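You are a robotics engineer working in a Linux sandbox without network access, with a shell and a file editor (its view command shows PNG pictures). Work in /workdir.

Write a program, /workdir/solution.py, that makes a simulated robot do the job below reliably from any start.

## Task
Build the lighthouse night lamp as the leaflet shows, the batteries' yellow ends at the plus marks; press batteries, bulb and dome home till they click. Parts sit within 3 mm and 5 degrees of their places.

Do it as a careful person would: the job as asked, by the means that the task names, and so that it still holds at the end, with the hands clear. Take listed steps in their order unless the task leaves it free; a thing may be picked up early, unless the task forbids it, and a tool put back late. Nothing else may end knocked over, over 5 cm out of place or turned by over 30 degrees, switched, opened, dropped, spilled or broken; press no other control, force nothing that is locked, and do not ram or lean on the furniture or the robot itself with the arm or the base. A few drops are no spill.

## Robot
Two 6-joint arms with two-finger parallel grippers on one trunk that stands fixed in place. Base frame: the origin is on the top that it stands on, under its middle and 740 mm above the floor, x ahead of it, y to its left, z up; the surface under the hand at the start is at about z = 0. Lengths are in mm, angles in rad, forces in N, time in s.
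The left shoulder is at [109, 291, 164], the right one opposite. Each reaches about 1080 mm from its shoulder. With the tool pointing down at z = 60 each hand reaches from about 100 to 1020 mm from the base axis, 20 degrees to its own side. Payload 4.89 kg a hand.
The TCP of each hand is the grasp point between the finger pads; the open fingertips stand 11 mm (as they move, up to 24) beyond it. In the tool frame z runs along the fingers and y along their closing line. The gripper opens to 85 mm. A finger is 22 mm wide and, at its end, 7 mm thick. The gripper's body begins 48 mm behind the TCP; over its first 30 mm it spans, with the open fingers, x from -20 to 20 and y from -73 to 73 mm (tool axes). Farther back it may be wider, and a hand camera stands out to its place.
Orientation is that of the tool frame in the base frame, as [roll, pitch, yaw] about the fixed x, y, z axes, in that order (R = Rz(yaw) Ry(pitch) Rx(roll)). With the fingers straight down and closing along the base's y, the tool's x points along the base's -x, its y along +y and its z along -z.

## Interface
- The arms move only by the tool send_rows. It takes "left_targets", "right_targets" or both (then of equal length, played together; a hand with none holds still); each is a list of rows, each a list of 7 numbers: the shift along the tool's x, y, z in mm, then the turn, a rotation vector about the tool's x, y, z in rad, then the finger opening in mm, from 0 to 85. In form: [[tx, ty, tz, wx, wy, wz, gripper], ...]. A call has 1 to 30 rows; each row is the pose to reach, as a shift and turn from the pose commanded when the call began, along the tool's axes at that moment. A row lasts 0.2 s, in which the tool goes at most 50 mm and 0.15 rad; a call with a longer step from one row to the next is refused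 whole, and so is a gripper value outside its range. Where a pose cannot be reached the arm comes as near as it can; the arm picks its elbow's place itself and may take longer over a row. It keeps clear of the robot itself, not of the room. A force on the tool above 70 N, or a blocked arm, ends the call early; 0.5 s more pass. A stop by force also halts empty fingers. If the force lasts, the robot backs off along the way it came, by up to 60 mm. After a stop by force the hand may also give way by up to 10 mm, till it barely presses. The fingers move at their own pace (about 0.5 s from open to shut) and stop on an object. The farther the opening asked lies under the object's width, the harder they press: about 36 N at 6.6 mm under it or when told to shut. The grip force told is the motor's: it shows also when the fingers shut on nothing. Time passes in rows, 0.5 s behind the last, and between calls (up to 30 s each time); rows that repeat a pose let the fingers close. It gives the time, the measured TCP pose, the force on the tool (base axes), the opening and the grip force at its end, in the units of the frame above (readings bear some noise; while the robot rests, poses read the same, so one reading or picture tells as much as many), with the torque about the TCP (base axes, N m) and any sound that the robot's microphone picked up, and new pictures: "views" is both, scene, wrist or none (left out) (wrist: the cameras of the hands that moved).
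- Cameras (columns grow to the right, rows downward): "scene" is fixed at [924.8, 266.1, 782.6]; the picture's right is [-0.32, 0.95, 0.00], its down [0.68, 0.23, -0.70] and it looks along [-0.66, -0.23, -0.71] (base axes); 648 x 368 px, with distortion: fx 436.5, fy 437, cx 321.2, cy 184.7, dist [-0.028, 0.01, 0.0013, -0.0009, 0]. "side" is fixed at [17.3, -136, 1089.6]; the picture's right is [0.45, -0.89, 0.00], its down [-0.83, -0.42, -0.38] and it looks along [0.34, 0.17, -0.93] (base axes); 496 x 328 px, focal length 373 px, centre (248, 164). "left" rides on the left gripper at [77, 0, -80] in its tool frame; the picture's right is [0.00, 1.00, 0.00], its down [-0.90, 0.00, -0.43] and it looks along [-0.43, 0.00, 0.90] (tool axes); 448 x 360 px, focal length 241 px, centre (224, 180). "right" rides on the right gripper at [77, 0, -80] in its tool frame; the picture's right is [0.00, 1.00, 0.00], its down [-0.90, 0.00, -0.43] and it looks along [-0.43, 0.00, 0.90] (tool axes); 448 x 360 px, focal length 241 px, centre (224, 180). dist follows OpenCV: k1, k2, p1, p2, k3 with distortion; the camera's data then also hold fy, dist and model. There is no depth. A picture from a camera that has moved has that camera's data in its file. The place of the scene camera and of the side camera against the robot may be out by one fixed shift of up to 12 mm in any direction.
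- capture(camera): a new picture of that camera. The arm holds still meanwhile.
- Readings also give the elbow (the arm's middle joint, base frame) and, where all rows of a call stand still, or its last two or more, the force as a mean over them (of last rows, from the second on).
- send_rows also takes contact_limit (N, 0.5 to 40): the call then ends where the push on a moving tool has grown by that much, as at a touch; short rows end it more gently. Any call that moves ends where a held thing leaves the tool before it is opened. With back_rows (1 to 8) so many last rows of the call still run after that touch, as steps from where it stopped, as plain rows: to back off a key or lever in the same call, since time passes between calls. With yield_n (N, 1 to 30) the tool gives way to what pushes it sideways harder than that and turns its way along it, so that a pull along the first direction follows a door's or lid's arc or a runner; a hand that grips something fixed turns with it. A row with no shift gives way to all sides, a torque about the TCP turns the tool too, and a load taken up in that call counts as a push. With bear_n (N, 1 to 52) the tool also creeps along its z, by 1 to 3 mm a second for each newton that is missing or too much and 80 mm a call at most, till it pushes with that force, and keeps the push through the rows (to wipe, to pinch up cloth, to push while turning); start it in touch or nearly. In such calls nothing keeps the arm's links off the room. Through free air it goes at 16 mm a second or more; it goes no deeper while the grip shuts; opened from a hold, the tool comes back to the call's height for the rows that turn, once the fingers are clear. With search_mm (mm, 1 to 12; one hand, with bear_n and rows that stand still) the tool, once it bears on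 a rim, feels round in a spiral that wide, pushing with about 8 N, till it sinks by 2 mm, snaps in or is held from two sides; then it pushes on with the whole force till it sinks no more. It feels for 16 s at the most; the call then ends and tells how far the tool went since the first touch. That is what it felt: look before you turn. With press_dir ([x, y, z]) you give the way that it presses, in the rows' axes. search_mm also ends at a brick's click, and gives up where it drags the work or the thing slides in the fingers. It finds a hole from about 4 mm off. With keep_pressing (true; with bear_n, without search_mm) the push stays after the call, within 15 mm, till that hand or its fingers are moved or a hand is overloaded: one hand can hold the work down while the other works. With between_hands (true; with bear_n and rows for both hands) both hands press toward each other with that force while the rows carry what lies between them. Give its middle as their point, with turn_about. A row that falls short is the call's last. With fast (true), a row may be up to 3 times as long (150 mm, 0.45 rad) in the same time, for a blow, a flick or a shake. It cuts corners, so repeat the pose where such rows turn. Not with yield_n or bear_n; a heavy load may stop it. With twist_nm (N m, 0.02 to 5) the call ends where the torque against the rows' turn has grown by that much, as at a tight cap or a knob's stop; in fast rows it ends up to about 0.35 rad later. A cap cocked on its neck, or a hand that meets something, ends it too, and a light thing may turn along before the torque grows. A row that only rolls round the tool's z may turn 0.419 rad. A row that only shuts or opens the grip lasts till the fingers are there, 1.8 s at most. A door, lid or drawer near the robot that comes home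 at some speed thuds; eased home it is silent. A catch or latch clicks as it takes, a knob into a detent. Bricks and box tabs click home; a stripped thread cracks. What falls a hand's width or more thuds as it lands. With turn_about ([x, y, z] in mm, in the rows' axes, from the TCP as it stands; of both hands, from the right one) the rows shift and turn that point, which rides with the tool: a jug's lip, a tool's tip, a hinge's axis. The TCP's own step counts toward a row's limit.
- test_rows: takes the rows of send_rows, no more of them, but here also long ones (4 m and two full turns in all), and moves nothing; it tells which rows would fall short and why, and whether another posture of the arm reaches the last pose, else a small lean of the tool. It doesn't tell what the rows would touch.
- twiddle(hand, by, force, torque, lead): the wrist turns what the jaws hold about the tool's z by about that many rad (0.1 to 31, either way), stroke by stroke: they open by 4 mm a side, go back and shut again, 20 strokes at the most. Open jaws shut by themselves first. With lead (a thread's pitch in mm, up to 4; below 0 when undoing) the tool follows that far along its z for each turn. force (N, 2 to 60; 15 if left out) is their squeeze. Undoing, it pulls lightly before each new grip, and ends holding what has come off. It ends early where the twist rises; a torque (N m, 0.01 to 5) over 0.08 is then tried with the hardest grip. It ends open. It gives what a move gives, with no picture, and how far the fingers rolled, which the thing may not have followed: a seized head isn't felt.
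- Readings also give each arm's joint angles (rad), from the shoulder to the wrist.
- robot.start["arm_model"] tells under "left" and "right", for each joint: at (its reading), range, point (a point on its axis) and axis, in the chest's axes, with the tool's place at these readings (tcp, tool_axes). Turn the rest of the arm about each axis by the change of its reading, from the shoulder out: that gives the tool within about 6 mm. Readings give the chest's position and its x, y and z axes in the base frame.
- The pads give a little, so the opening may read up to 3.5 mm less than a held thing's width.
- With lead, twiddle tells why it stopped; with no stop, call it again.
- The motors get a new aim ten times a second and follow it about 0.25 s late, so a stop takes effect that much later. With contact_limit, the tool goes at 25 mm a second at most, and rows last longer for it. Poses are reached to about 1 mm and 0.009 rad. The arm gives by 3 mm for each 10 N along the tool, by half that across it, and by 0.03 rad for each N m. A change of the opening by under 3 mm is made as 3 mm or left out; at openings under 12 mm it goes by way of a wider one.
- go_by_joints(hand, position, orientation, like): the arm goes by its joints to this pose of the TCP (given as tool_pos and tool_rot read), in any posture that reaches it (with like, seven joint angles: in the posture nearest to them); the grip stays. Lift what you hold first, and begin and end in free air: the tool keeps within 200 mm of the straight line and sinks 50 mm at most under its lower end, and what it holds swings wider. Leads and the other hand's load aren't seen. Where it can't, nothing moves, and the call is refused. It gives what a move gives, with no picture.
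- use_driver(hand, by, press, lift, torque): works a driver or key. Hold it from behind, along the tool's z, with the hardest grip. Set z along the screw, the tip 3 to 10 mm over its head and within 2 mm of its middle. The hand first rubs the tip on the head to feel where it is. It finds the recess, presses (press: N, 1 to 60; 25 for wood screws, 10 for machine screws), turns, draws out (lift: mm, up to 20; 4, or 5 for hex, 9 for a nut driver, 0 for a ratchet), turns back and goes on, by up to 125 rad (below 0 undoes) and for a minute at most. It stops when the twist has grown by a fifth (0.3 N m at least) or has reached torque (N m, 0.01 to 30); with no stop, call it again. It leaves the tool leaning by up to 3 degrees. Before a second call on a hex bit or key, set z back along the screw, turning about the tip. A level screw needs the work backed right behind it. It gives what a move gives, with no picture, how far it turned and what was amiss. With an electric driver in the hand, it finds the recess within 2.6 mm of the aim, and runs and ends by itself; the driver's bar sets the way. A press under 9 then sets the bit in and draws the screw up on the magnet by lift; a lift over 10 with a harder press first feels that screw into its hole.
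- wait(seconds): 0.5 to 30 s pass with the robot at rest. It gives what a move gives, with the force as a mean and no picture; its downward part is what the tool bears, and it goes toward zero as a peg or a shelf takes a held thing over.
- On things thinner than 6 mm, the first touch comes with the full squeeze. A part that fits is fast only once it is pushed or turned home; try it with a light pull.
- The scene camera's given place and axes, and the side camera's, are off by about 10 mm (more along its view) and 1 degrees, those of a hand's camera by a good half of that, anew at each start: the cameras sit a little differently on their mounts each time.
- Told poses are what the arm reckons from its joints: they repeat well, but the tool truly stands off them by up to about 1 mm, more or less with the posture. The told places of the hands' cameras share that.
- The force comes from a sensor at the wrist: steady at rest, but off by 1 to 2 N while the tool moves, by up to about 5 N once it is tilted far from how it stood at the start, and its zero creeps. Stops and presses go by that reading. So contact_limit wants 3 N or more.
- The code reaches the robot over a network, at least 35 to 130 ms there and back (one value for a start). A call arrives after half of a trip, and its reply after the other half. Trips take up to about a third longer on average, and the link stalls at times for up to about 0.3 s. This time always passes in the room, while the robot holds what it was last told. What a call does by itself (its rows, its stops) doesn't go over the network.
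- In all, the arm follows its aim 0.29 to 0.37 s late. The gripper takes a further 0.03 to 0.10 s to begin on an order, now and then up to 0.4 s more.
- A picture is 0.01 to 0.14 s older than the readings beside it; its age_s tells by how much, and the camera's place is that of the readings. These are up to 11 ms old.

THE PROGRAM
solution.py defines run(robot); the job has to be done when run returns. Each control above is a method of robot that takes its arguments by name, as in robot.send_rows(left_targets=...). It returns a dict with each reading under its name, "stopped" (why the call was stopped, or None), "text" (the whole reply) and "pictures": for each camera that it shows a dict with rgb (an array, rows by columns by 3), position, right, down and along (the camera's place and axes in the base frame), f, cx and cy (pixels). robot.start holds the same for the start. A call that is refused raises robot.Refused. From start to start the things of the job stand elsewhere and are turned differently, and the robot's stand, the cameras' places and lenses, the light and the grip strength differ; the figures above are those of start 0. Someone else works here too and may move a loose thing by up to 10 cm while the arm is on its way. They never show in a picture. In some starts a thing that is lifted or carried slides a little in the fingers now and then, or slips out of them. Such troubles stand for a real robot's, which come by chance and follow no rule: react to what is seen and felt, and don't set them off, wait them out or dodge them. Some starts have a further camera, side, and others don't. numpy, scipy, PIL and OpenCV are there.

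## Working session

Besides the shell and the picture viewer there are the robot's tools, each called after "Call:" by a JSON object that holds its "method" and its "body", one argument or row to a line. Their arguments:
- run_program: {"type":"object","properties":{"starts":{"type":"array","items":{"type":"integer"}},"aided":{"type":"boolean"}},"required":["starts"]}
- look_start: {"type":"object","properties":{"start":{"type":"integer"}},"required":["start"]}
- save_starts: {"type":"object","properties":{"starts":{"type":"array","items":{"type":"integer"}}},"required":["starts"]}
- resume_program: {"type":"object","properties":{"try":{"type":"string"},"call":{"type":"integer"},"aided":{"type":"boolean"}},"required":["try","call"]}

Start 0 reads:
clock: 0.0
left_tool_pos: [534.6, 456.5, 264.7]
left_tool_rot: [-3.141, 0.0, 3.142]
left_ft_force: [0.0, 0.0, 0.0]
left_moment: [0.0, 0.0, 0.0]
left_gripper_width: 85.2
left_grasp_force: 0.1
left_joint angles: [-0.361, -0.063, 0.0, 1.843, 1.78, 1.571, -0.361]
left_elbow: [38.0, 404.1, 588.2]
right_tool_pos: [542.5, -140.5, 357.4]
right_tool_rot: [3.138, 0.0, 3.136]
right_ft_force: [0.0, 0.0, 0.0]
right_moment: [0.0, 0.0, 0.0]
right_gripper_width: 85.2
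right_grasp_force: 0.0
right_joint angles: [0.281, 0.117, 0.0, 1.421, 1.538, 1.567, 0.286]
right_elbow: [105.0, -399.8, 585.8]
chest position: [-0.1, -0.1, 164.1]
chest axes: [[1.0, 0.0, 0.0], [0.0, 1.0, 0.0], [0.0, 0.0, 1.0]]
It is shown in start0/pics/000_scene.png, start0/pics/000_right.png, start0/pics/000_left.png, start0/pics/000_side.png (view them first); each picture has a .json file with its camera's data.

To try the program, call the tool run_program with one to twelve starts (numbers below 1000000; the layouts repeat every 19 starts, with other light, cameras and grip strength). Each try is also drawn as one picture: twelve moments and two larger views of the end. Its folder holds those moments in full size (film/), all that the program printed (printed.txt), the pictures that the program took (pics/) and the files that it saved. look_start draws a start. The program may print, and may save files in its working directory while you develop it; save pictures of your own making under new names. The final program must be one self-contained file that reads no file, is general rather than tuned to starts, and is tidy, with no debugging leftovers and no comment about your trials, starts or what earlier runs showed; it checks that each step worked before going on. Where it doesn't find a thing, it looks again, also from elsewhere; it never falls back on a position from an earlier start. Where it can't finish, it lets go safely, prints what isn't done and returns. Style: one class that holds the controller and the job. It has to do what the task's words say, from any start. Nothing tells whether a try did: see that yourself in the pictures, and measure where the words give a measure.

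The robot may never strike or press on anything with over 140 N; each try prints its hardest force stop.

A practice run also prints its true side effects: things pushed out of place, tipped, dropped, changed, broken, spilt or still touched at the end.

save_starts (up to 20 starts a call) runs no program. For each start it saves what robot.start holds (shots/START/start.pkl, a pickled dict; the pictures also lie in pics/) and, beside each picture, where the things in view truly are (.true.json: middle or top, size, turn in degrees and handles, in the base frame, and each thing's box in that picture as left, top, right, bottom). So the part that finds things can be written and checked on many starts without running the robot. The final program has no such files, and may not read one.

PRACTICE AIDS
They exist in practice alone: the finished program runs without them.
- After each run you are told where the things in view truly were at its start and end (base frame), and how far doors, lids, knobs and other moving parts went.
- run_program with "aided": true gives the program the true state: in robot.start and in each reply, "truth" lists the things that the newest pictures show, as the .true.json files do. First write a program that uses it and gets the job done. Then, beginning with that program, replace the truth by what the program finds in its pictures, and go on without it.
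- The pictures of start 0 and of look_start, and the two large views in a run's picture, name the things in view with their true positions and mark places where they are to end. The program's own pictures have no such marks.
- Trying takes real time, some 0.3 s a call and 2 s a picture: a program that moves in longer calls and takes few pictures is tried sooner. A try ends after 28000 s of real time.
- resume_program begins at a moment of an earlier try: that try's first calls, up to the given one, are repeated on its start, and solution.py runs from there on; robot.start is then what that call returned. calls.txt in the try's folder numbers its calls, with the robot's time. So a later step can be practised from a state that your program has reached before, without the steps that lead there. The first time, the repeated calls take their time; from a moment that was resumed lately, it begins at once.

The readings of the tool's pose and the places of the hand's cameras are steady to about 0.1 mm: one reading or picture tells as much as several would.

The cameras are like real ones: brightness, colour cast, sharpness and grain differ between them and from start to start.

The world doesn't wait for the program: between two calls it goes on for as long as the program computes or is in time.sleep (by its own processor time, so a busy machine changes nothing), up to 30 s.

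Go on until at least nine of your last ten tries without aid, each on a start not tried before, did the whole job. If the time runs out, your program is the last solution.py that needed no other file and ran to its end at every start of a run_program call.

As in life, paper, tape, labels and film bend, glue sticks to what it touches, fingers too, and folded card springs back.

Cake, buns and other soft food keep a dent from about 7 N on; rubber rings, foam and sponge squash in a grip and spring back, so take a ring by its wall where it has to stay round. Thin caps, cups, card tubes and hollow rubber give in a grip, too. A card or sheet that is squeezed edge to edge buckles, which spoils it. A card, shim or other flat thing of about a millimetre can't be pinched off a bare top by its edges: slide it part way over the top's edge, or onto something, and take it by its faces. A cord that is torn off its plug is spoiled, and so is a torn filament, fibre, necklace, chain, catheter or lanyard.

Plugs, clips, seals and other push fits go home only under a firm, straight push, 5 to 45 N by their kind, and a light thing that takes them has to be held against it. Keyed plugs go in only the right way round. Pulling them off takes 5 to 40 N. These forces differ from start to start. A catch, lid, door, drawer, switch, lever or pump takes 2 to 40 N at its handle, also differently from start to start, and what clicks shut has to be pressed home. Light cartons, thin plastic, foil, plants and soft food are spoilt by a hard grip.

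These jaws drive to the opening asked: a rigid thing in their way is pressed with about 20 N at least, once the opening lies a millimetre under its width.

```bash
cd /workdir; ls -laR . | head -50; for f in start0/pics/*.json; do echo $f; cat $f; echo; done; nproc; python3 -c "import cv2, scipy, numpy, sys; print(cv2.__version__, scipy.__version__, numpy.__version__, sys.version)"; pip list 2>/dev/null
```

```text
.:
total 16
drwxr-xr-x  4 agent agent 4096 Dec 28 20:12 .
drwxr-xr-x 22 root  root  4096 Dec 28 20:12 ..
drwxr-xr-x  2 agent agent 4096 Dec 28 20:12 pics
drwxr-xr-x  3 agent agent 4096 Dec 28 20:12 start0

./pics:
total 8
drwxr-xr-x 2 agent agent 4096 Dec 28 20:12 .
drwxr-xr-x 4 agent agent 4096 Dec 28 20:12 ..

./start0:
total 12
drwxr-xr-x 3 agent agent 4096 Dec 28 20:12 .
drwxr-xr-x 4 agent agent 4096 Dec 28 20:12 ..
drwxr-xr-x 2 agent agent 4096 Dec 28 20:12 pics

./start0/pics:
total 1116
drwxr-xr-x 2 agent agent   4096 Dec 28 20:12 .
drwxr-xr-x 3 agent agent   4096 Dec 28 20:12 ..
-rw-r--r-- 1 agent agent    193 Jan  1  1970 000_left.json
-rw-r--r-- 1 agent agent 253365 Jan  1  1970 000_left.png
-rw-r--r-- 1 agent agent    192 Jan  1  1970 000_right.json
-rw-r--r-- 1 agent agent 206096 Jan  1  1970 000_right.png
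-rw-r--r-- 1 agent agent    271 Jan  1  1970 000_scene.json
-rw-r--r-- 1 agent agent 369379 Jan  1  1970 000_scene.png
-rw-r--r-- 1 agent agent    191 Jan  1  1970 000_side.json
-rw-r--r-- 1 agent agent 280451 Jan  1  1970 000_side.png
start0/pics/000_left.json
{"position": [457.3, 456.9, 343.7], "right": [0.0001, 1.0, -0.0004], "down": [0.9034, 0.0001, 0.4289], "along": [0.4289, -0.0005, -0.9034], "f": 241.2, "cx": 224.0, "cy": 180.0, "age_s": 0.039}
start0/pics/000_right.json
{"position": [466.2, -139.7, 436.9], "right": [0.0044, 1.0, 0.0022], "down": [0.9033, -0.005, 0.4291], "along": [0.4291, 0.0001, -0.9033], "f": 241.2, "cx": 224.0, "cy": 180.0, "age_s": 0.052}
start0/pics/000_scene.json
{"position": [924.8, 266.1, 782.6], "right": [-0.3237, 0.9461, 0.0], "down": [0.6762, 0.2314, -0.6995], "along": [-0.6618, -0.2264, -0.7147], "f": 436.5, "cx": 321.2, "cy": 184.7, "fy": 437.0, "dist": [-0.028, 0.01, 0.0013, -0.0009, 0], "model": "radial", "age_s": 0.095}
start0/pics/000_side.json
{"position": [17.3, -136.0, 1089.6], "right": [0.452, -0.892, 0.0], "down": [-0.826, -0.4185, -0.3775], "along": [0.3368, 0.1706, -0.926], "f": 373.3, "cx": 248.0, "cy": 164.0, "age_s": 0.09}
2
4.12.0 1.16.1 2.3.5 3.13.15 (main, Aug  5 2026, 12:25:43) [GCC 15.3.0]
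```

View /workdir/start0/pics/000_scene.png

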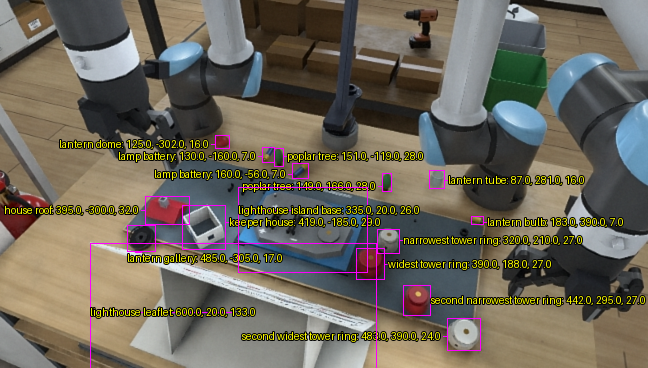

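View /workdir/start0/pics/000_right.png

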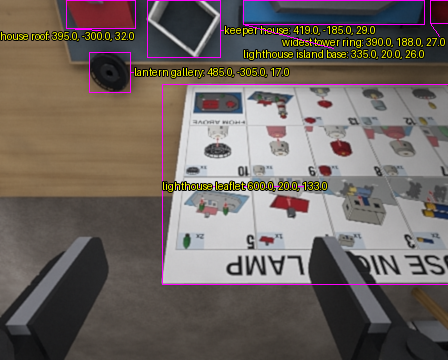

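View /workdir/start0/pics/000_left.png

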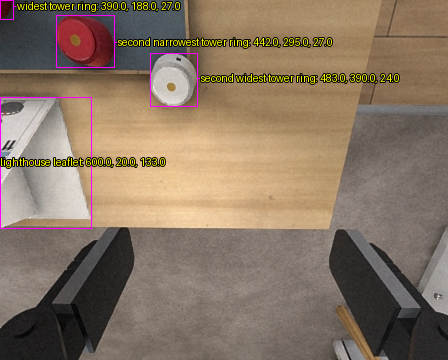

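View /workdir/start0/pics/000_side.png

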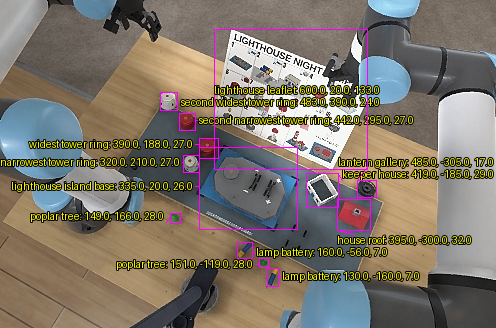

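Call:
{"method": "save_starts", "body": {
  "starts": [0,1,2,3,4,5,6,7,8,9,10,11,12,13,14,15,16,17,18]
}}

```text
shots/0: start.pkl, pics/000_scene.true.json, pics/000_right.true.json, pics/000_left.true.json, pics/000_side.true.json
shots/1: start.pkl, pics/000_scene.true.json, pics/000_right.true.json, pics/000_left.true.json, pics/000_side.true.json
shots/2: start.pkl, pics/000_scene.true.json, pics/000_right.true.json, pics/000_left.true.json, pics/000_side.true.json
shots/3: start.pkl, pics/000_scene.true.json, pics/000_right.true.json, pics/000_left.true.json, pics/000_side.true.json
shots/4: start.pkl, pics/000_scene.true.json, pics/000_right.true.json, pics/000_left.true.json, pics/000_side.true.json
shots/5: start.pkl, pics/000_scene.true.json, pics/000_right.true.json, pics/000_left.true.json, pics/000_side.true.json
shots/6: start.pkl, pics/000_scene.true.json, pics/000_right.true.json, pics/000_left.true.json, pics/000_side.true.json
shots/7: start.pkl, pics/000_scene.true.json, pics/000_right.true.json, pics/000_left.true.json, pics/000_side.true.json
shots/8: start.pkl, pics/000_scene.true.json, pics/000_right.true.json, pics/000_left.true.json, pics/000_side.true.json
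shots/9: start.pkl, pics/000_scene.true.json, pics/000_right.true.json, pics/000_left.true.json, pics/000_side.true.json
shots/10: start.pkl, pics/000_scene.true.json, pics/000_right.true.json, pics/000_left.true.json, pics/000_side.true.json
shots/11: start.pkl, pics/000_scene.true.json, pics/000_right.true.json, pics/000_left.true.json, pics/000_side.true.json
shots/12: start.pkl, pics/000_scene.true.json, pics/000_right.true.json, pics/000_left.true.json, pics/000_side.true.json
shots/13: start.pkl, pics/000_scene.true.json, pics/000_right.true.json, pics/000_left.true.json, pics/000_side.true.json
shots/14: start.pkl, pics/000_scene.true.json, pics/000_right.true.json, pics/000_left.true.json, pics/000_side.true.json
shots/15: start.pkl, pics/000_scene.true.json, pics/000_right.true.json, pics/000_left.true.json, pics/000_side.true.json
shots/16: start.pkl, pics/000_scene.true.json, pics/000_right.true.json, pics/000_left.true.json, pics/000_side.true.json
shots/17: start.pkl, pics/000_scene.true.json, pics/000_right.true.json, pics/000_left.true.json, pics/000_side.true.json
shots/18: start.pkl, pics/000_scene.true.json, pics/000_right.true.json, pics/000_left.true.json, pics/000_side.true.json
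```

```bash
cd /workdir; ls -R shots/0; cat shots/0/pics/000_scene.true.json; echo; python3 -c "
import pickle
d=pickle.load(open('shots/0/start.pkl','rb'))
for k,v in d.items():
    if k=='pictures':
        for c,p in v.items(): print(c,{kk:(vv if kk!='rgb' else vv.shape) for kk,vv in p.items()})
    else: print(k,':',v)
"
```

```text
shots/0:
pics
start.pkl

shots/0/pics:
000_left.json
000_left.png
000_left.true.json
000_right.json
000_right.png
000_right.true.json
000_scene.json
000_scene.png
000_scene.true.json
000_side.json
000_side.png
000_side.true.json
{"time_s": 0.0, "things": [{"name": "keeper house", "centre": [419.0, -185.0, 29.0], "size": [74.0, 60.0, 40.0], "yaw": 54.0, "tilt": 0, "foot_top_z": [9.0, 49.0], "box": [182, 205, 225, 249]}, {"name": "house roof", "centre": [395.0, -300.0, 32.0], "size": [80.0, 65.0, 46.0], "yaw": -90.0, "tilt": 0, "foot_top_z": [9.0, 55.0], "box": [145, 196, 189, 224]}, {"name": "widest tower ring", "centre": [390.0, 188.0, 27.0], "size": [58.0, 58.0, 36.0], "yaw": 89.0, "tilt": 0, "foot_top_z": [9.0, 45.0], "box": [356, 248, 384, 279]}, {"name": "second widest tower ring", "centre": [483.0, 390.0, 24.0], "size": [54.0, 54.0, 36.0], "yaw": 159.0, "tilt": 15, "foot_top_z": [-3.0, 51.0], "box": [447, 318, 480, 350]}, {"name": "second narrowest tower ring", "centre": [442.0, 295.0, 27.0], "size": [50.0, 50.0, 36.0], "yaw": 36.0, "tilt": 0, "foot_top_z": [9.0, 45.0], "box": [403, 285, 430, 315]}, {"name": "narrowest tower ring", "centre": [320.0, 210.0, 27.0], "size": [46.0, 46.0, 36.0], "yaw": -90.0, "tilt": 0, "foot_top_z": [9.0, 45.0], "box": [377, 229, 399, 253]}, {"name": "lantern gallery", "centre": [485.0, -305.0, 17.0], "size": [56.0, 56.0, 21.0], "yaw": 107.0, "tilt": 19, "foot_top_z": [-5.0, 38.0], "box": [127, 225, 155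, 251]}, {"name": "lantern tube", "centre": [87.0, 281.0, 16.0], "size": [33.0, 33.0, 32.0], "yaw": -94.0, "tilt": 0, "foot_top_z": [0.0, 32.0], "box": [429, 170, 444, 188]}, {"name": "poplar tree", "centre": [151.0, -119.0, 28.0], "size": [24.0, 24.0, 56.0], "yaw": 50.0, "tilt": 0, "foot_top_z": [0.0, 56.0], "box": [274, 148, 283, 166]}, {"name": "poplar tree", "centre": [149.0, 166.0, 28.0], "size": [24.0, 24.0, 56.0], "yaw": -81.0, "tilt": 0, "foot_top_z": [0.0, 56.0], "box": [382, 173, 391, 191]}, {"name": "lamp battery", "centre": [160.0, -56.0, 7.0], "size": [50.0, 14.0, 14.0], "yaw": 162.0, "tilt": 0, "foot_top_z": [0.0, 14.0], "box": [292, 163, 308, 178]}, {"name": "lamp battery", "centre": [130.0, -160.0, 7.0], "size": [50.0, 14.0, 14.0], "yaw": 2.0, "tilt": 0, "foot_top_z": [0.0, 14.0], "box": [262, 147, 274, 162]}, {"name": "lantern bulb", "centre": [183.0, 390.0, 7.0], "size": [14.0, 14.0, 25.0], "yaw": -90.0, "tilt": 90, "foot_top_z": [0.0, 14.0], "box": [471, 216, 483, 224]}, {"name": "lantern dome", "centre": [125.0, -302.0, 16.0], "size": [39.0, 39.0, 32.0], "yaw": 68.0, "tilt": 0, "foot_top_z": [0.0, 32.0], "box": [215, 135, 229, 148]}, {"name": "lighthouse leaflet", "centre": [600.0, 20.0, 133.0], "size": [420.0, 193.0, 265.0], "yaw": -90.0, "tilt": 0, "foot_top_z": [0.0, 265.0], "box": [90, 243, 376, 376]}, {"name": "lighthouse island base", "centre": [335.0, 20.0, 26.0], "size": [250.0, 170.0, 34.0], "yaw": -90.0, "tilt": 0, "foot_top_z": [9.0, 43.0], "box": [238, 187, 367, 272]}]}
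stopped : None
text : clock: 0.0
left_tool_pos: [534.6, 456.5, 264.7]
left_tool_rot: [-3.141, 0.0, 3.142]
left_ft_force: [0.0, 0.0, 0.0]
left_moment: [0.0, 0.0, 0.0]
left_gripper_width: 85.2
left_grasp_force: 0.1
left_joint angles: [-0.361, -0.063, 0.0, 1.843, 1.78, 1.571, -0.361]
left_elbow: [38.0, 404.1, 588.2]
right_tool_pos: [542.5, -140.5, 357.4]
right_tool_rot: [3.138, 0.0, 3.136]
right_ft_force: [0.0, 0.0, 0.0]
right_moment: [0.0, 0.0, 0.0]
right_gripper_width: 85.2
right_grasp_force: 0.0
right_joint angles: [0.281, 0.117, 0.0, 1.421, 1.538, 1.567, 0.286]
right_elbow: [105.0, -399.8, 585.8]
chest position: [-0.1, -0.1, 164.1]
chest axes: [[1.0, 0.0, 0.0], [0.0, 1.0, 0.0], [0.0, 0.0, 1.0]]
clock : 0.0
left_tool_pos : [534.6, 456.5, 264.7]
left_tool_rot : [-3.141, 0.0, 3.142]
left_ft_force : [0.0, 0.0, 0.0]
left_moment : [0.0, 0.0, 0.0]
left_gripper_width : 85.2
left_grasp_force : 0.1
left_joint angles : [-0.361, -0.063, 0.0, 1.843, 1.78, 1.571, -0.361]
left_elbow : [38.0, 404.1, 588.2]
right_tool_pos : [542.5, -140.5, 357.4]
right_tool_rot : [3.138, 0.0, 3.136]
right_ft_force : [0.0, 0.0, 0.0]
right_moment : [0.0, 0.0, 0.0]
right_gripper_width : 85.2
right_grasp_force : 0.0
right_joint angles : [0.281, 0.117, 0.0, 1.421, 1.538, 1.567, 0.286]
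right_elbow : [105.0, -399.8, 585.8]
chest position : [-0.1, -0.1, 164.1]
chest axes : [[1.0, 0.0, 0.0], [0.0, 1.0, 0.0], [0.0, 0.0, 1.0]]
scene {'position': array([924.8, 266.1, 782.6]), 'right': array([-0.3237,  0.9461,  0.    ]), 'down': array([ 0.6762,  0.2314, -0.6995]), 'along': array([-0.6618, -0.2264, -0.7147]), 'f': 436.5, 'cx': 321.2, 'cy': 184.7, 'fy': 437.0, 'dist': array([-0.028 ,  0.01  ,  0.0013, -0.0009,  0.    ]), 'model': 'radial', 'age_s': 0.095, 'rgb': (368, 648, 3)}
right {'position': array([ 466.2, -139.7,  436.9]), 'right': array([0.0044, 1.    , 0.0022]), 'down': array([ 0.9033, -0.005 ,  0.4291]), 'along': array([ 4.291e-01,  1.000e-04, -9.033e-01]), 'f': 241.2, 'cx': 224.0, 'cy': 180.0, 'age_s': 0.052, 'rgb': (360, 448, 3)}
left {'position': array([457.3, 456.9, 343.7]), 'right': array([ 1.e-04,  1.e+00, -4.e-04]), 'down': array([9.034e-01, 1.000e-04, 4.289e-01]), 'along': array([ 4.289e-01, -5.000e-04, -9.034e-01]), 'f': 241.2, 'cx': 224.0, 'cy': 180.0, 'age_s': 0.039, 'rgb': (360, 448, 3)}
side {'position': array([  17.3, -136. , 1089.6]), 'right': array([ 0.452, -0.892,  0.   ]), 'down': array([-0.826 , -0.4185, -0.3775]), 'along': array([ 0.3368,  0.1706, -0.926 ]), 'f': 373.3, 'cx': 248.0, 'cy': 164.0, 'age_s': 0.09, 'rgb': (328, 496, 3)}
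arm_model : {'left': {'at': [-0.36181, -0.06248, 0.0, 1.84289, 1.78006, 1.57115, -0.36181], 'range': [[-2.96706, 2.96706], [-1.65806, 1.95477], [0.0, 0.0], [0.03491, 2.86234], [-1.15192, 4.76475], [-2.96706, 2.96706], [-3.05433, 3.05433]], 'point': [[60.0, 420.0, 0.0], [108.8, 290.9, 0.0], [108.8, 290.9, 0.0], [37.6, 404.1, 424.2], [396.2, 539.8, 342.6], [441.2, 421.0, 342.6], [534.7, 456.4, 242.6]], 'axis': [[0.0, 0.0, -1.0], [-0.3539, 0.9353, 0.0], [0.0, 0.0, 0.0], [-0.3539, 0.9353, 0.0], [0.3539, -0.9353, 0.0], [0.9353, 0.3539, -0.0004], [0.0005, -0.0002, 1.0]], 'slides': [False, False, False, False, False, False, False], 'tcp': [534.6, 456.4, 100.5], 'tool_axes': [[-1.0, 0.0, 0.0005], [0.0, 1.0, 0.0002], [-0.0005, 0.0002, -1.0]]}, 'right': {'at': [0.28117, 0.11624, 0.0, 1.42087, 1.53764, 1.56818, 0.28571], 'range': [[-2.96706, 2.96706], [-1.65806, 1.95477], [0.0, 0.0], [0.03491, 2.86234], [-1.15192, 4.76475], [-2.96706, 2.96706], [-3.05433, 3.05433]], 'point': [[60.0, -420.0, 0.0], [21.7, -287.4, 0.0], [21.7, -287.4, 0.0], [105.4, -399.6, 422.2], [481.8, -290.9, 435.4], [446.6, -168.9, 435.4], [542.6, -140.9, 335.4]], 'axis': [[0.0, 0.0, 1.0], [-0.2775, 0.9607, 0.0], [0.0, 0.0, 0.0], [-0.2775, 0.9607, 0.0], [0.2775, -0.9607, 0.0], [-0.9607, -0.2775, -0.0005], [-0.0002, 0.0027, -1.0]], 'slides': [False, False, False, False, False, False, False], 'tcp': [542.6, -140.5, 193.4], 'tool_axes': [[-1.0, 0.0046, 0.0003], [0.0046, 1.0, 0.0027], [-0.0002, 0.0027, -1.0]]}}
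```

```bash
cd /workdir; cat > /tmp/t.py <<'E'
import json,pickle,glob
for s in range(19):
    d=pickle.load(open(f'shots/{s}/start.pkl','rb'))
    th={}
    for f in glob.glob(f'shots/{s}/pics/*.true.json'):
        for t in json.load(open(f))['things']:
            th[(t['name'],tuple(t['centre']))]=t
    print('== start',s,d['left_tool_pos'],d['right_tool_pos'],d['chest position'],list(d['pictures']), d['pictures']['scene']['position'], d['pictures']['scene']['rgb'].shape, d['pictures']['left']['rgb'].shape,d['pictures']['left']['f'])
    for k in sorted(th):
        t=th[k]; print('   ',t['name'].ljust(28),t['centre'],t['size'],t['yaw'],t['tilt'],t['foot_top_z'], {k:v for k,v in t.items() if k not in ('name','centre','size','yaw','tilt','foot_top_z','box')} or '')
E
python3 /tmp/t.py > /tmp/all.txt; head -160 /tmp/all.txt
```

```text
== start 0 [534.6, 456.5, 264.7] [542.5, -140.5, 357.4] [-0.1, -0.1, 164.1] ['scene', 'right', 'left', 'side'] [924.8 266.1 782.6] (368, 648, 3) (360, 448, 3) 241.2
    house roof                   [395.0, -300.0, 32.0] [80.0, 65.0, 46.0] -90.0 0 [9.0, 55.0] 
    keeper house                 [419.0, -185.0, 29.0] [74.0, 60.0, 40.0] 54.0 0 [9.0, 49.0] 
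    lamp battery                 [130.0, -160.0, 7.0] [50.0, 14.0, 14.0] 2.0 0 [0.0, 14.0] 
    lamp battery                 [160.0, -56.0, 7.0] [50.0, 14.0, 14.0] 162.0 0 [0.0, 14.0] 
    lantern bulb                 [183.0, 390.0, 7.0] [14.0, 14.0, 25.0] -90.0 90 [0.0, 14.0] 
    lantern dome                 [125.0, -302.0, 16.0] [39.0, 39.0, 32.0] 68.0 0 [0.0, 32.0] 
    lantern gallery              [485.0, -305.0, 17.0] [56.0, 56.0, 21.0] 107.0 19 [-5.0, 38.0] 
    lantern tube                 [87.0, 281.0, 16.0] [33.0, 33.0, 32.0] -94.0 0 [0.0, 32.0] 
    lighthouse island base       [335.0, 20.0, 26.0] [250.0, 170.0, 34.0] -90.0 0 [9.0, 43.0] 
    lighthouse leaflet           [600.0, 20.0, 133.0] [420.0, 193.0, 265.0] -90.0 0 [0.0, 265.0] 
    narrowest tower ring         [320.0, 210.0, 27.0] [46.0, 46.0, 36.0] -90.0 0 [9.0, 45.0] 
    poplar tree                  [149.0, 166.0, 28.0] [24.0, 24.0, 56.0] -81.0 0 [0.0, 56.0] 
    poplar tree                  [151.0, -119.0, 28.0] [24.0, 24.0, 56.0] 50.0 0 [0.0, 56.0] 
    second narrowest tower ring  [442.0, 295.0, 27.0] [50.0, 50.0, 36.0] 36.0 0 [9.0, 45.0] 
    second widest tower ring     [483.0, 390.0, 24.0] [54.0, 54.0, 36.0] 159.0 15 [-3.0, 51.0] 
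    widest tower ring            [390.0, 188.0, 27.0] [58.0, 58.0, 36.0] 89.0 0 [9.0, 45.0] 
== start 1 [644.4, 446.5, 298.2] [547.3, -122.9, 333.5] [-0.1, 0.1, 163.9] ['scene', 'right', 'left', 'side'] [1160.4  154.8 1195.1] (368, 648, 3) (360, 448, 3) 241.2
    house roof                   [400.0, -364.0, 32.0] [80.0, 65.0, 46.0] -95.0 0 [9.0, 55.0] 
    keeper house                 [431.0, -190.0, 29.0] [74.0, 60.0, 40.0] 44.0 0 [9.0, 49.0] 
    lamp battery                 [151.0, -157.0, 7.0] [50.0, 14.0, 14.0] -21.0 0 [0.0, 14.0] 
    lamp battery                 [156.0, -103.0, 7.0] [50.0, 14.0, 14.0] -43.0 0 [0.0, 14.0] 
    lantern bulb                 [230.0, 405.0, 16.0] [14.0, 14.0, 25.0] 68.0 90 [7.0, 25.0] 
    lantern dome                 [181.0, -358.0, 20.0] [39.0, 39.0, 32.0] -52.0 28 [-7.0, 47.0] 
    lantern gallery              [295.0, -365.0, 20.0] [56.0, 56.0, 21.0] 93.0 0 [9.0, 30.0] 
    lantern tube                 [235.0, 310.0, 25.0] [33.0, 33.0, 32.0] -90.0 0 [9.0, 41.0] 
    lighthouse island base       [335.0, 20.0, 26.0] [250.0, 170.0, 34.0] -90.0 0 [9.0, 43.0] 
    lighthouse leaflet           [597.0, 33.0, 133.0] [420.0, 193.0, 265.0] -91.0 0 [0.0, 265.0] 
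    narrowest tower ring         [320.0, 210.0, 27.0] [46.0, 46.0, 36.0] -90.0 0 [9.0, 45.0] 
    poplar tree                  [138.0, 131.0, 28.0] [24.0, 24.0, 56.0] -165.0 0 [0.0, 56.0] 
    poplar tree                  [167.0, 247.0, 12.0] [24.0, 24.0, 56.0] -91.0 90 [-3.0, 26.0] 
    second narrowest tower ring  [487.0, 294.0, 24.0] [50.0, 50.0, 36.0] -77.0 16 [-1.0, 50.0] 
    second widest tower ring     [422.0, 393.0, 27.0] [54.0, 54.0, 36.0] -160.0 0 [9.0, 45.0] 
    widest tower ring            [415.0, 215.0, 27.0] [58.0, 58.0, 36.0] -90.0 0 [9.0, 45.0] 
== start 2 [533.0, 174.2, 256.4] [506.0, -242.0, 254.7] [-0.1, -0.0, 164.0] ['scene', 'right', 'left', 'side'] [ 527.7  987.7 1470.3] (368, 648, 3) (360, 448, 3) 241.2
    house roof                   [395.0, -400.0, 32.0] [80.0, 65.0, 46.0] -90.0 0 [9.0, 55.0] 
    keeper house                 [395.0, -280.0, 29.0] [74.0, 60.0, 40.0] -90.0 0 [9.0, 49.0] 
    lamp battery                 [142.0, -294.0, 7.0] [50.0, 14.0, 14.0] -88.0 31 [-2.0, 17.0] 
    lamp battery                 [166.0, -213.0, 7.0] [50.0, 14.0, 14.0] -173.0 0 [0.0, 14.0] 
    lantern bulb                 [205.0, 330.0, 7.0] [14.0, 14.0, 25.0] -32.0 90 [0.0, 14.0] 
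    lantern dome                 [197.0, -465.0, 25.0] [39.0, 39.0, 32.0] 35.0 0 [9.0, 41.0] 
    lantern gallery              [486.0, -430.0, 17.0] [56.0, 56.0, 21.0] -54.0 18 [-6.0, 39.0] 
    lantern tube                 [114.0, 269.0, 16.0] [33.0, 33.0, 32.0] -50.0 0 [0.0, 32.0] 
    lighthouse island base       [335.0, -80.0, 26.0] [250.0, 170.0, 34.0] -90.0 0 [9.0, 43.0] 
    lighthouse leaflet           [591.0, -70.0, 133.0] [420.0, 193.0, 265.0] -89.0 0 [0.0, 265.0] 
    narrowest tower ring         [320.0, 110.0, 27.0] [46.0, 46.0, 36.0] -90.0 0 [9.0, 45.0] 
    poplar tree                  [131.0, 138.0, 28.0] [24.0, 24.0, 56.0] -7.0 0 [0.0, 56.0] 
    poplar tree                  [161.0, -80.0, 28.0] [24.0, 24.0, 56.0] -8.0 0 [0.0, 56.0] 
    second narrowest tower ring  [437.0, 219.0, 27.0] [50.0, 50.0, 36.0] 3.0 0 [9.0, 45.0] 
    second widest tower ring     [291.0, 309.0, 27.0] [54.0, 54.0, 36.0] -92.0 0 [9.0, 45.0] 
    widest tower ring            [415.0, 115.0, 27.0] [58.0, 58.0, 36.0] -90.0 0 [9.0, 45.0] 
== start 3 [663.9, 367.2, 293.6] [548.2, -283.1, 258.9] [0.2, -0.0, 164.2] ['scene', 'right', 'left', 'side'] [1065.4  286.8  705.6] (368, 648, 3) (360, 448, 3) 241.2
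    house roof                   [417.0, -374.0, 32.0] [80.0, 65.0, 46.0] -67.0 0 [9.0, 55.0] 
    keeper house                 [395.0, -230.0, 29.0] [74.0, 60.0, 40.0] -90.0 0 [9.0, 49.0] 
    lamp battery                 [169.0, -227.0, 7.0] [50.0, 14.0, 14.0] -160.0 0 [0.0, 14.0] 
    lamp battery                 [174.0, -286.0, 12.0] [50.0, 14.0, 14.0] -7.0 12 [0.0, 24.0] 
    lantern bulb                 [158.0, 317.0, 7.0] [14.0, 14.0, 25.0] 134.0 90 [0.0, 14.0] 
    lantern dome                 [196.0, -435.0, 20.0] [39.0, 39.0, 32.0] -14.0 25 [-5.0, 44.0] 
    lantern gallery              [305.0, -355.0, 20.0] [56.0, 56.0, 21.0] -90.0 0 [9.0, 30.0] 
    lantern tube                 [235.0, 260.0, 25.0] [33.0, 33.0, 32.0] -90.0 0 [9.0, 41.0] 
    lighthouse island base       [335.0, -30.0, 26.0] [250.0, 170.0, 34.0] -90.0 0 [9.0, 43.0] 
    lighthouse leaflet           [600.0, -30.0, 133.0] [420.0, 193.0, 265.0] -90.0 0 [0.0, 265.0] 
    narrowest tower ring         [320.0, 160.0, 27.0] [46.0, 46.0, 36.0] -90.0 0 [9.0, 45.0] 
    poplar tree                  [132.0, 194.0, 28.0] [24.0, 24.0, 56.0] -134.0 0 [0.0, 56.0] 
    poplar tree                  [208.0, -36.0, 37.0] [24.0, 24.0, 56.0] -104.0 0 [9.0, 65.0] 
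    second narrowest tower ring  [415.0, 260.0, 27.0] [50.0, 50.0, 36.0] -90.0 0 [9.0, 45.0] 
    second widest tower ring     [432.0, 349.0, 27.0] [54.0, 54.0, 36.0] 124.0 0 [9.0, 45.0] 
    widest tower ring            [455.0, 174.0, 27.0] [58.0, 58.0, 36.0] 101.0 0 [9.0, 45.0] 
== start 4 [614.6, 264.3, 253.1] [533.1, -174.9, 349.9] [-0.0, 0.1, 164.1] ['scene', 'right', 'left', 'side'] [1044.7  -51.9 1175.2] (368, 648, 3) (360, 448, 3) 241.2
    house roof                   [395.0, -400.0, 32.0] [80.0, 65.0, 46.0] -90.0 0 [9.0, 55.0] 
    keeper house                 [423.0, -274.0, 29.0] [74.0, 60.0, 40.0] 133.0 0 [9.0, 49.0] 
    lamp battery                 [161.0, -246.0, 7.0] [50.0, 14.0, 14.0] -122.0 0 [0.0, 14.0] 
    lamp battery                 [205.0, -334.0, 16.0] [50.0, 14.0, 14.0] -4.0 0 [9.0, 23.0] 
    lantern bulb                 [201.0, 322.0, 7.0] [14.0, 14.0, 25.0] 47.0 90 [-1.0, 15.0] 
    lantern dome                 [198.0, -466.0, 25.0] [39.0, 39.0, 32.0] -169.0 0 [9.0, 41.0] 
    lantern gallery              [485.0, -385.0, 17.0] [56.0, 56.0, 21.0] -74.0 19 [-4.0, 38.0] 
    lantern tube                 [121.0, 187.0, 16.0] [33.0, 33.0, 32.0] 66.0 0 [0.0, 32.0] 
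    lighthouse island base       [335.0, -80.0, 26.0] [250.0, 170.0, 34.0] -90.0 0 [9.0, 43.0] 
    lighthouse leaflet           [600.0, -80.0, 133.0] [420.0, 193.0, 265.0] -90.0 0 [0.0, 265.0] 
    narrowest tower ring         [320.0, 110.0, 27.0] [46.0, 46.0, 36.0] -90.0 0 [9.0, 45.0] 
    poplar tree                  [163.0, 79.0, 28.0] [24.0, 24.0, 56.0] 76.0 0 [0.0, 56.0] 
    poplar tree                  [203.0, -85.0, 37.0] [24.0, 24.0, 56.0] 68.0 0 [9.0, 65.0] 
    second narrowest tower ring  [439.0, 300.0, 27.0] [50.0, 50.0, 36.0] -13.0 0 [9.0, 45.0] 
    second widest tower ring     [346.0, 324.0, 24.0] [54.0, 54.0, 36.0] 80.0 14 [-1.0, 49.0] 
    widest tower ring            [440.0, 91.0, 27.0] [58.0, 58.0, 36.0] -98.0 0 [9.0, 45.0] 
== start 5 [645.0, 486.1, 273.8] [556.5, -70.2, 337.8] [-0.1, -0.2, 164.1] ['scene', 'right', 'left', 'side'] [-87.7  10.  818. ] (368, 648, 3) (360, 448, 3) 241.2
    house roof                   [471.0, -337.0, 32.0] [80.0, 65.0, 46.0] 101.0 0 [9.0, 55.0] 
    keeper house                 [452.0, -170.0, 29.0] [74.0, 60.0, 40.0] 80.0 0 [9.0, 49.0] 
    lamp battery                 [172.0, -120.0, 7.0] [50.0, 14.0, 14.0] 84.0 0 [0.0, 14.0] 
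    lamp battery                 [230.0, -175.0, 20.0] [50.0, 14.0, 14.0] -90.0 0 [13.0, 27.0] 
    lantern dome                 [153.0, -255.0, 16.0] [39.0, 39.0, 32.0] -24.0 0 [0.0, 32.0] 
    lantern gallery              [319.0, -380.0, 17.0] [56.0, 56.0, 21.0] -81.0 19 [-4.0, 37.0] 
    lantern tube                 [204.0, 424.0, 21.0] [33.0, 33.0, 32.0] 86.0 20 [-1.0, 42.0] 
    lighthouse island base       [335.0, 20.0, 26.0] [250.0, 170.0, 34.0] -90.0 0 [9.0, 43.0] 
    lighthouse kit board         [335.0, 20.0, 10.0] [780.0, 280.0, 21.0] -90.0 0 [0.0, 21.0] 
    lighthouse leaflet           [600.0, 20.0, 133.0] [420.0, 193.0, 265.0] -90.0 0 [0.0, 265.0] 
    narrowest tower ring         [320.0, 210.0, 27.0] [46.0, 46.0, 36.0] -90.0 0 [9.0, 45.0] 
    poplar tree                  [186.0, 258.0, 28.0] [24.0, 24.0, 56.0] -3.0 0 [0.0, 56.0] 
    poplar tree                  [277.0, 418.0, 28.0] [24.0, 24.0, 56.0] -155.0 0 [0.0, 56.0] 
    second narrowest tower ring  [473.0, 346.0, 27.0] [50.0, 50.0, 36.0] -72.0 0 [9.0, 45.0] 
    second widest tower ring     [320.0, 305.0, 27.0] [54.0, 54.0, 36.0] -90.0 0 [9.0, 45.0] 
    widest tower ring            [398.0, 192.0, 27.0] [58.0, 58.0, 36.0] -4.0 0 [9.0, 45.0] 
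== start 6 [538.8, 157.0, 336.1] [566.6, -290.8, 315.0] [-0.0, 0.0, 164.1] ['scene', 'right', 'left', 'side'] [1330.   472.3 1280.4] (368, 648, 3) (360, 448, 3) 241.2
    house roof                   [487.0, -356.0, 30.0] [80.0, 65.0, 46.0] -151.0 11 [-2.0, 62.0] 
    keeper house                 [408.0, -260.0, 29.0] [74.0, 60.0, 40.0] -179.0 0 [9.0, 49.0] 
    lamp battery                 [152.0, -304.0, 7.0] [50.0, 14.0, 14.0] 167.0 0 [0.0, 14.0] 
    lamp battery                 [197.0, -86.0, 16.0] [50.0, 14.0, 14.0] -7.0 0 [9.0, 23.0] 
    lantern bulb                 [219.0, 319.0, 11.0] [14.0, 14.0, 25.0] 89.0 127 [-4.0, 25.0] 
    lantern dome                 [181.0, -462.0, 20.0] [39.0, 39.0, 32.0] 95.0 28 [-4.0, 44.0] 
    lantern gallery              [305.0, -405.0, 20.0] [56.0, 56.0, 21.0] -90.0 0 [9.0, 30.0] 
    lantern tube                 [90.0, 282.0, 16.0] [33.0, 33.0, 32.0] -42.0 0 [0.0, 32.0] 
    lighthouse island base       [335.0, -80.0, 26.0] [250.0, 170.0, 34.0] -90.0 0 [9.0, 43.0] 
    lighthouse leaflet           [600.0, -80.0, 133.0] [420.0, 193.0, 265.0] -90.0 0 [0.0, 265.0] 
    narrowest tower ring         [320.0, 110.0, 27.0] [46.0, 46.0, 36.0] -90.0 0 [9.0, 45.0] 
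    poplar tree                  [102.0, 54.0, 28.0] [24.0, 24.0, 56.0] -59.0 0 [0.0, 56.0] 
    poplar tree                  [109.0, -194.0, 28.0] [24.0, 24.0, 56.0] 134.0 0 [0.0, 56.0] 
    second narrowest tower ring  [474.0, 203.0, 27.0] [50.0, 50.0, 36.0] 127.0 0 [9.0, 45.0] 
    second widest tower ring     [374.0, 186.0, 27.0] [54.0, 54.0, 36.0] -87.0 0 [9.0, 45.0] 
    widest tower ring            [415.0, 115.0, 27.0] [58.0, 58.0, 36.0] -90.0 0 [9.0, 45.0] 
== start 7 [559.5, 39.0, 262.8] [505.7, -395.6, 321.7] [-0.0, 0.0, 163.9] ['scene', 'right', 'left', 'side'] [977.9   7.  676.2] (368, 648, 3) (360, 448, 3) 241.2
    house roof                   [399.0, -441.0, 32.0] [80.0, 65.0, 46.0] -156.0 0 [9.0, 55.0] 
    keeper house                 [438.0, -277.0, 29.0] [74.0, 60.0, 40.0] 87.0 0 [9.0, 49.0] 
    lamp battery                 [177.0, -294.0, 7.0] [50.0, 14.0, 14.0] -96.0 0 [0.0, 14.0] 
    lamp battery                 [230.0, -275.0, 20.0] [50.0, 14.0, 14.0] -90.0 0 [13.0, 27.0] 
    lantern bulb                 [180.0, 217.0, 7.0] [14.0, 14.0, 25.0] -148.0 90 [-3.0, 17.0] 
    lantern dome                 [211.0, -484.0, 20.0] [39.0, 39.0, 32.0] -121.0 29 [-7.0, 47.0] 
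    lantern gallery              [305.0, -405.0, 20.0] [56.0, 56.0, 21.0] -90.0 0 [9.0, 30.0] 
    lantern tube                 [83.0, 280.0, 16.0] [33.0, 33.0, 32.0] 157.0 0 [0.0, 32.0] 
    lighthouse island base       [335.0, -80.0, 26.0] [250.0, 170.0, 34.0] -90.0 0 [9.0, 43.0] 
    lighthouse leaflet           [596.0, -81.0, 133.0] [420.0, 193.0, 265.0] -89.0 0 [0.0, 265.0] 
    narrowest tower ring         [320.0, 110.0, 27.0] [46.0, 46.0, 36.0] -90.0 0 [9.0, 45.0] 
    poplar tree                  [142.0, -196.0, 28.0] [24.0, 24.0, 56.0] 72.0 0 [0.0, 56.0] 
    poplar tree                  [146.0, -81.0, 28.0] [24.0, 24.0, 56.0] -66.0 0 [0.0, 56.0] 
    second narrowest tower ring  [434.0, 296.0, 27.0] [50.0, 50.0, 36.0] 101.0 0 [9.0, 45.0] 
    second widest tower ring     [320.0, 205.0, 27.0] [54.0, 54.0, 36.0] -90.0 0 [9.0, 45.0] 
    widest tower ring            [414.0, 139.0, 27.0] [58.0, 58.0, 36.0] 14.0 0 [9.0, 45.0] 
== start 8 [553.4, 92.3, 280.2] [575.0, -456.2, 288.7] [-0.0, -0.1, 164.0] ['scene', 'right', 'left', 'side'] [371.1 663.8 691.4] (368, 648, 3) (360, 448, 3) 241.2
    house roof                   [443.0, -401.0, 32.0] [80.0, 65.0, 46.0] 159.0 0 [9.0, 55.0] 
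    keeper house                 [393.0, -265.0, 29.0] [74.0, 60.0, 40.0] -62.0 0 [9.0, 49.0] 
    lamp battery                 [155.0, -269.0, 7.0] [50.0, 14.0, 14.0] 174.0 0 [0.0, 14.0] 
    lamp battery                 [157.0, -104.0, 7.0] [50.0, 14.0, 14.0] 129.0 0 [0.0, 14.0] 
    lantern bulb                 [162.0, 242.0, 7.0] [14.0, 14.0, 25.0] 172.0 90 [0.0, 14.0] 
    lantern dome                 [210.0, -457.0, 25.0] [39.0, 39.0, 32.0] 109.0 0 [9.0, 41.0] 
    lantern gallery              [315.0, -461.0, 20.0] [56.0, 56.0, 21.0] -175.0 0 [9.0, 30.0] 
    lantern tube                 [74.0, 207.0, 16.0] [33.0, 33.0, 32.0] 132.0 0 [0.0, 32.0] 
    lighthouse island base       [335.0, -80.0, 26.0] [250.0, 170.0, 34.0] -90.0 0 [9.0, 43.0] 
    lighthouse leaflet           [600.0, -80.0, 133.0] [420.0, 193.0, 265.0] -90.0 0 [0.0, 265.0] 
    narrowest tower ring         [320.0, 110.0, 27.0] [46.0, 46.0, 36.0] -90.0 0 [9.0, 45.0] 
    poplar tree                  [123.0, 97.0, 28.0] [24.0, 24.0, 56.0] -62.0 0 [0.0, 56.0] 
    poplar tree                  [161.0, -37.0, 28.0] [24.0, 24.0, 56.0] 29.0 0 [0.0, 56.0] 
    second narrowest tower ring  [433.0, 270.0, 27.0] [50.0, 50.0, 36.0] 179.0 0 [9.0, 45.0] 
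    second widest tower ring     [320.0, 205.0, 27.0] [54.0, 54.0, 36.0] -90.0 0 [9.0, 45.0] 
    widest tower ring            [453.0, 113.0, 27.0] [58.0, 58.0, 36.0] -17.0 0 [9.0, 45.0] 
== start 9 [556.0, 244.0, 311.7] [639.6, -407.6, 284.4] [0.0, 0.1, 163.9] ['scene', 'right', 'left', 'side'] [915.4  31.9 826. ] (368, 648, 3) (360, 448, 3) 241.2
    house roof                   [406.0, -434.0, 32.0] [80.0, 65.0, 46.0] 125.0 0 [9.0, 55.0] 
    keeper house                 [395.0, -280.0, 29.0] [74.0, 60.0, 40.0] -90.0 0 [9.0, 49.0] 
    lamp battery                 [150.0, -242.0, 7.0] [50.0, 14.0, 14.0] -1.0 0 [0.0, 14.0] 
    lamp battery                 [164.0, -150.0, 7.0] [50.0, 14.0, 14.0] -12.0 0 [0.0, 14.0] 
    lantern bulb                 [149.0, 260.0, 7.0] [14.0, 14.0, 25.0] -132.0 90 [0.0, 14.0] 
    lantern dome                 [231.0, -487.0, 18.0] [39.0, 39.0, 32.0] 23.0 9 [-2.0, 37.0] 
```

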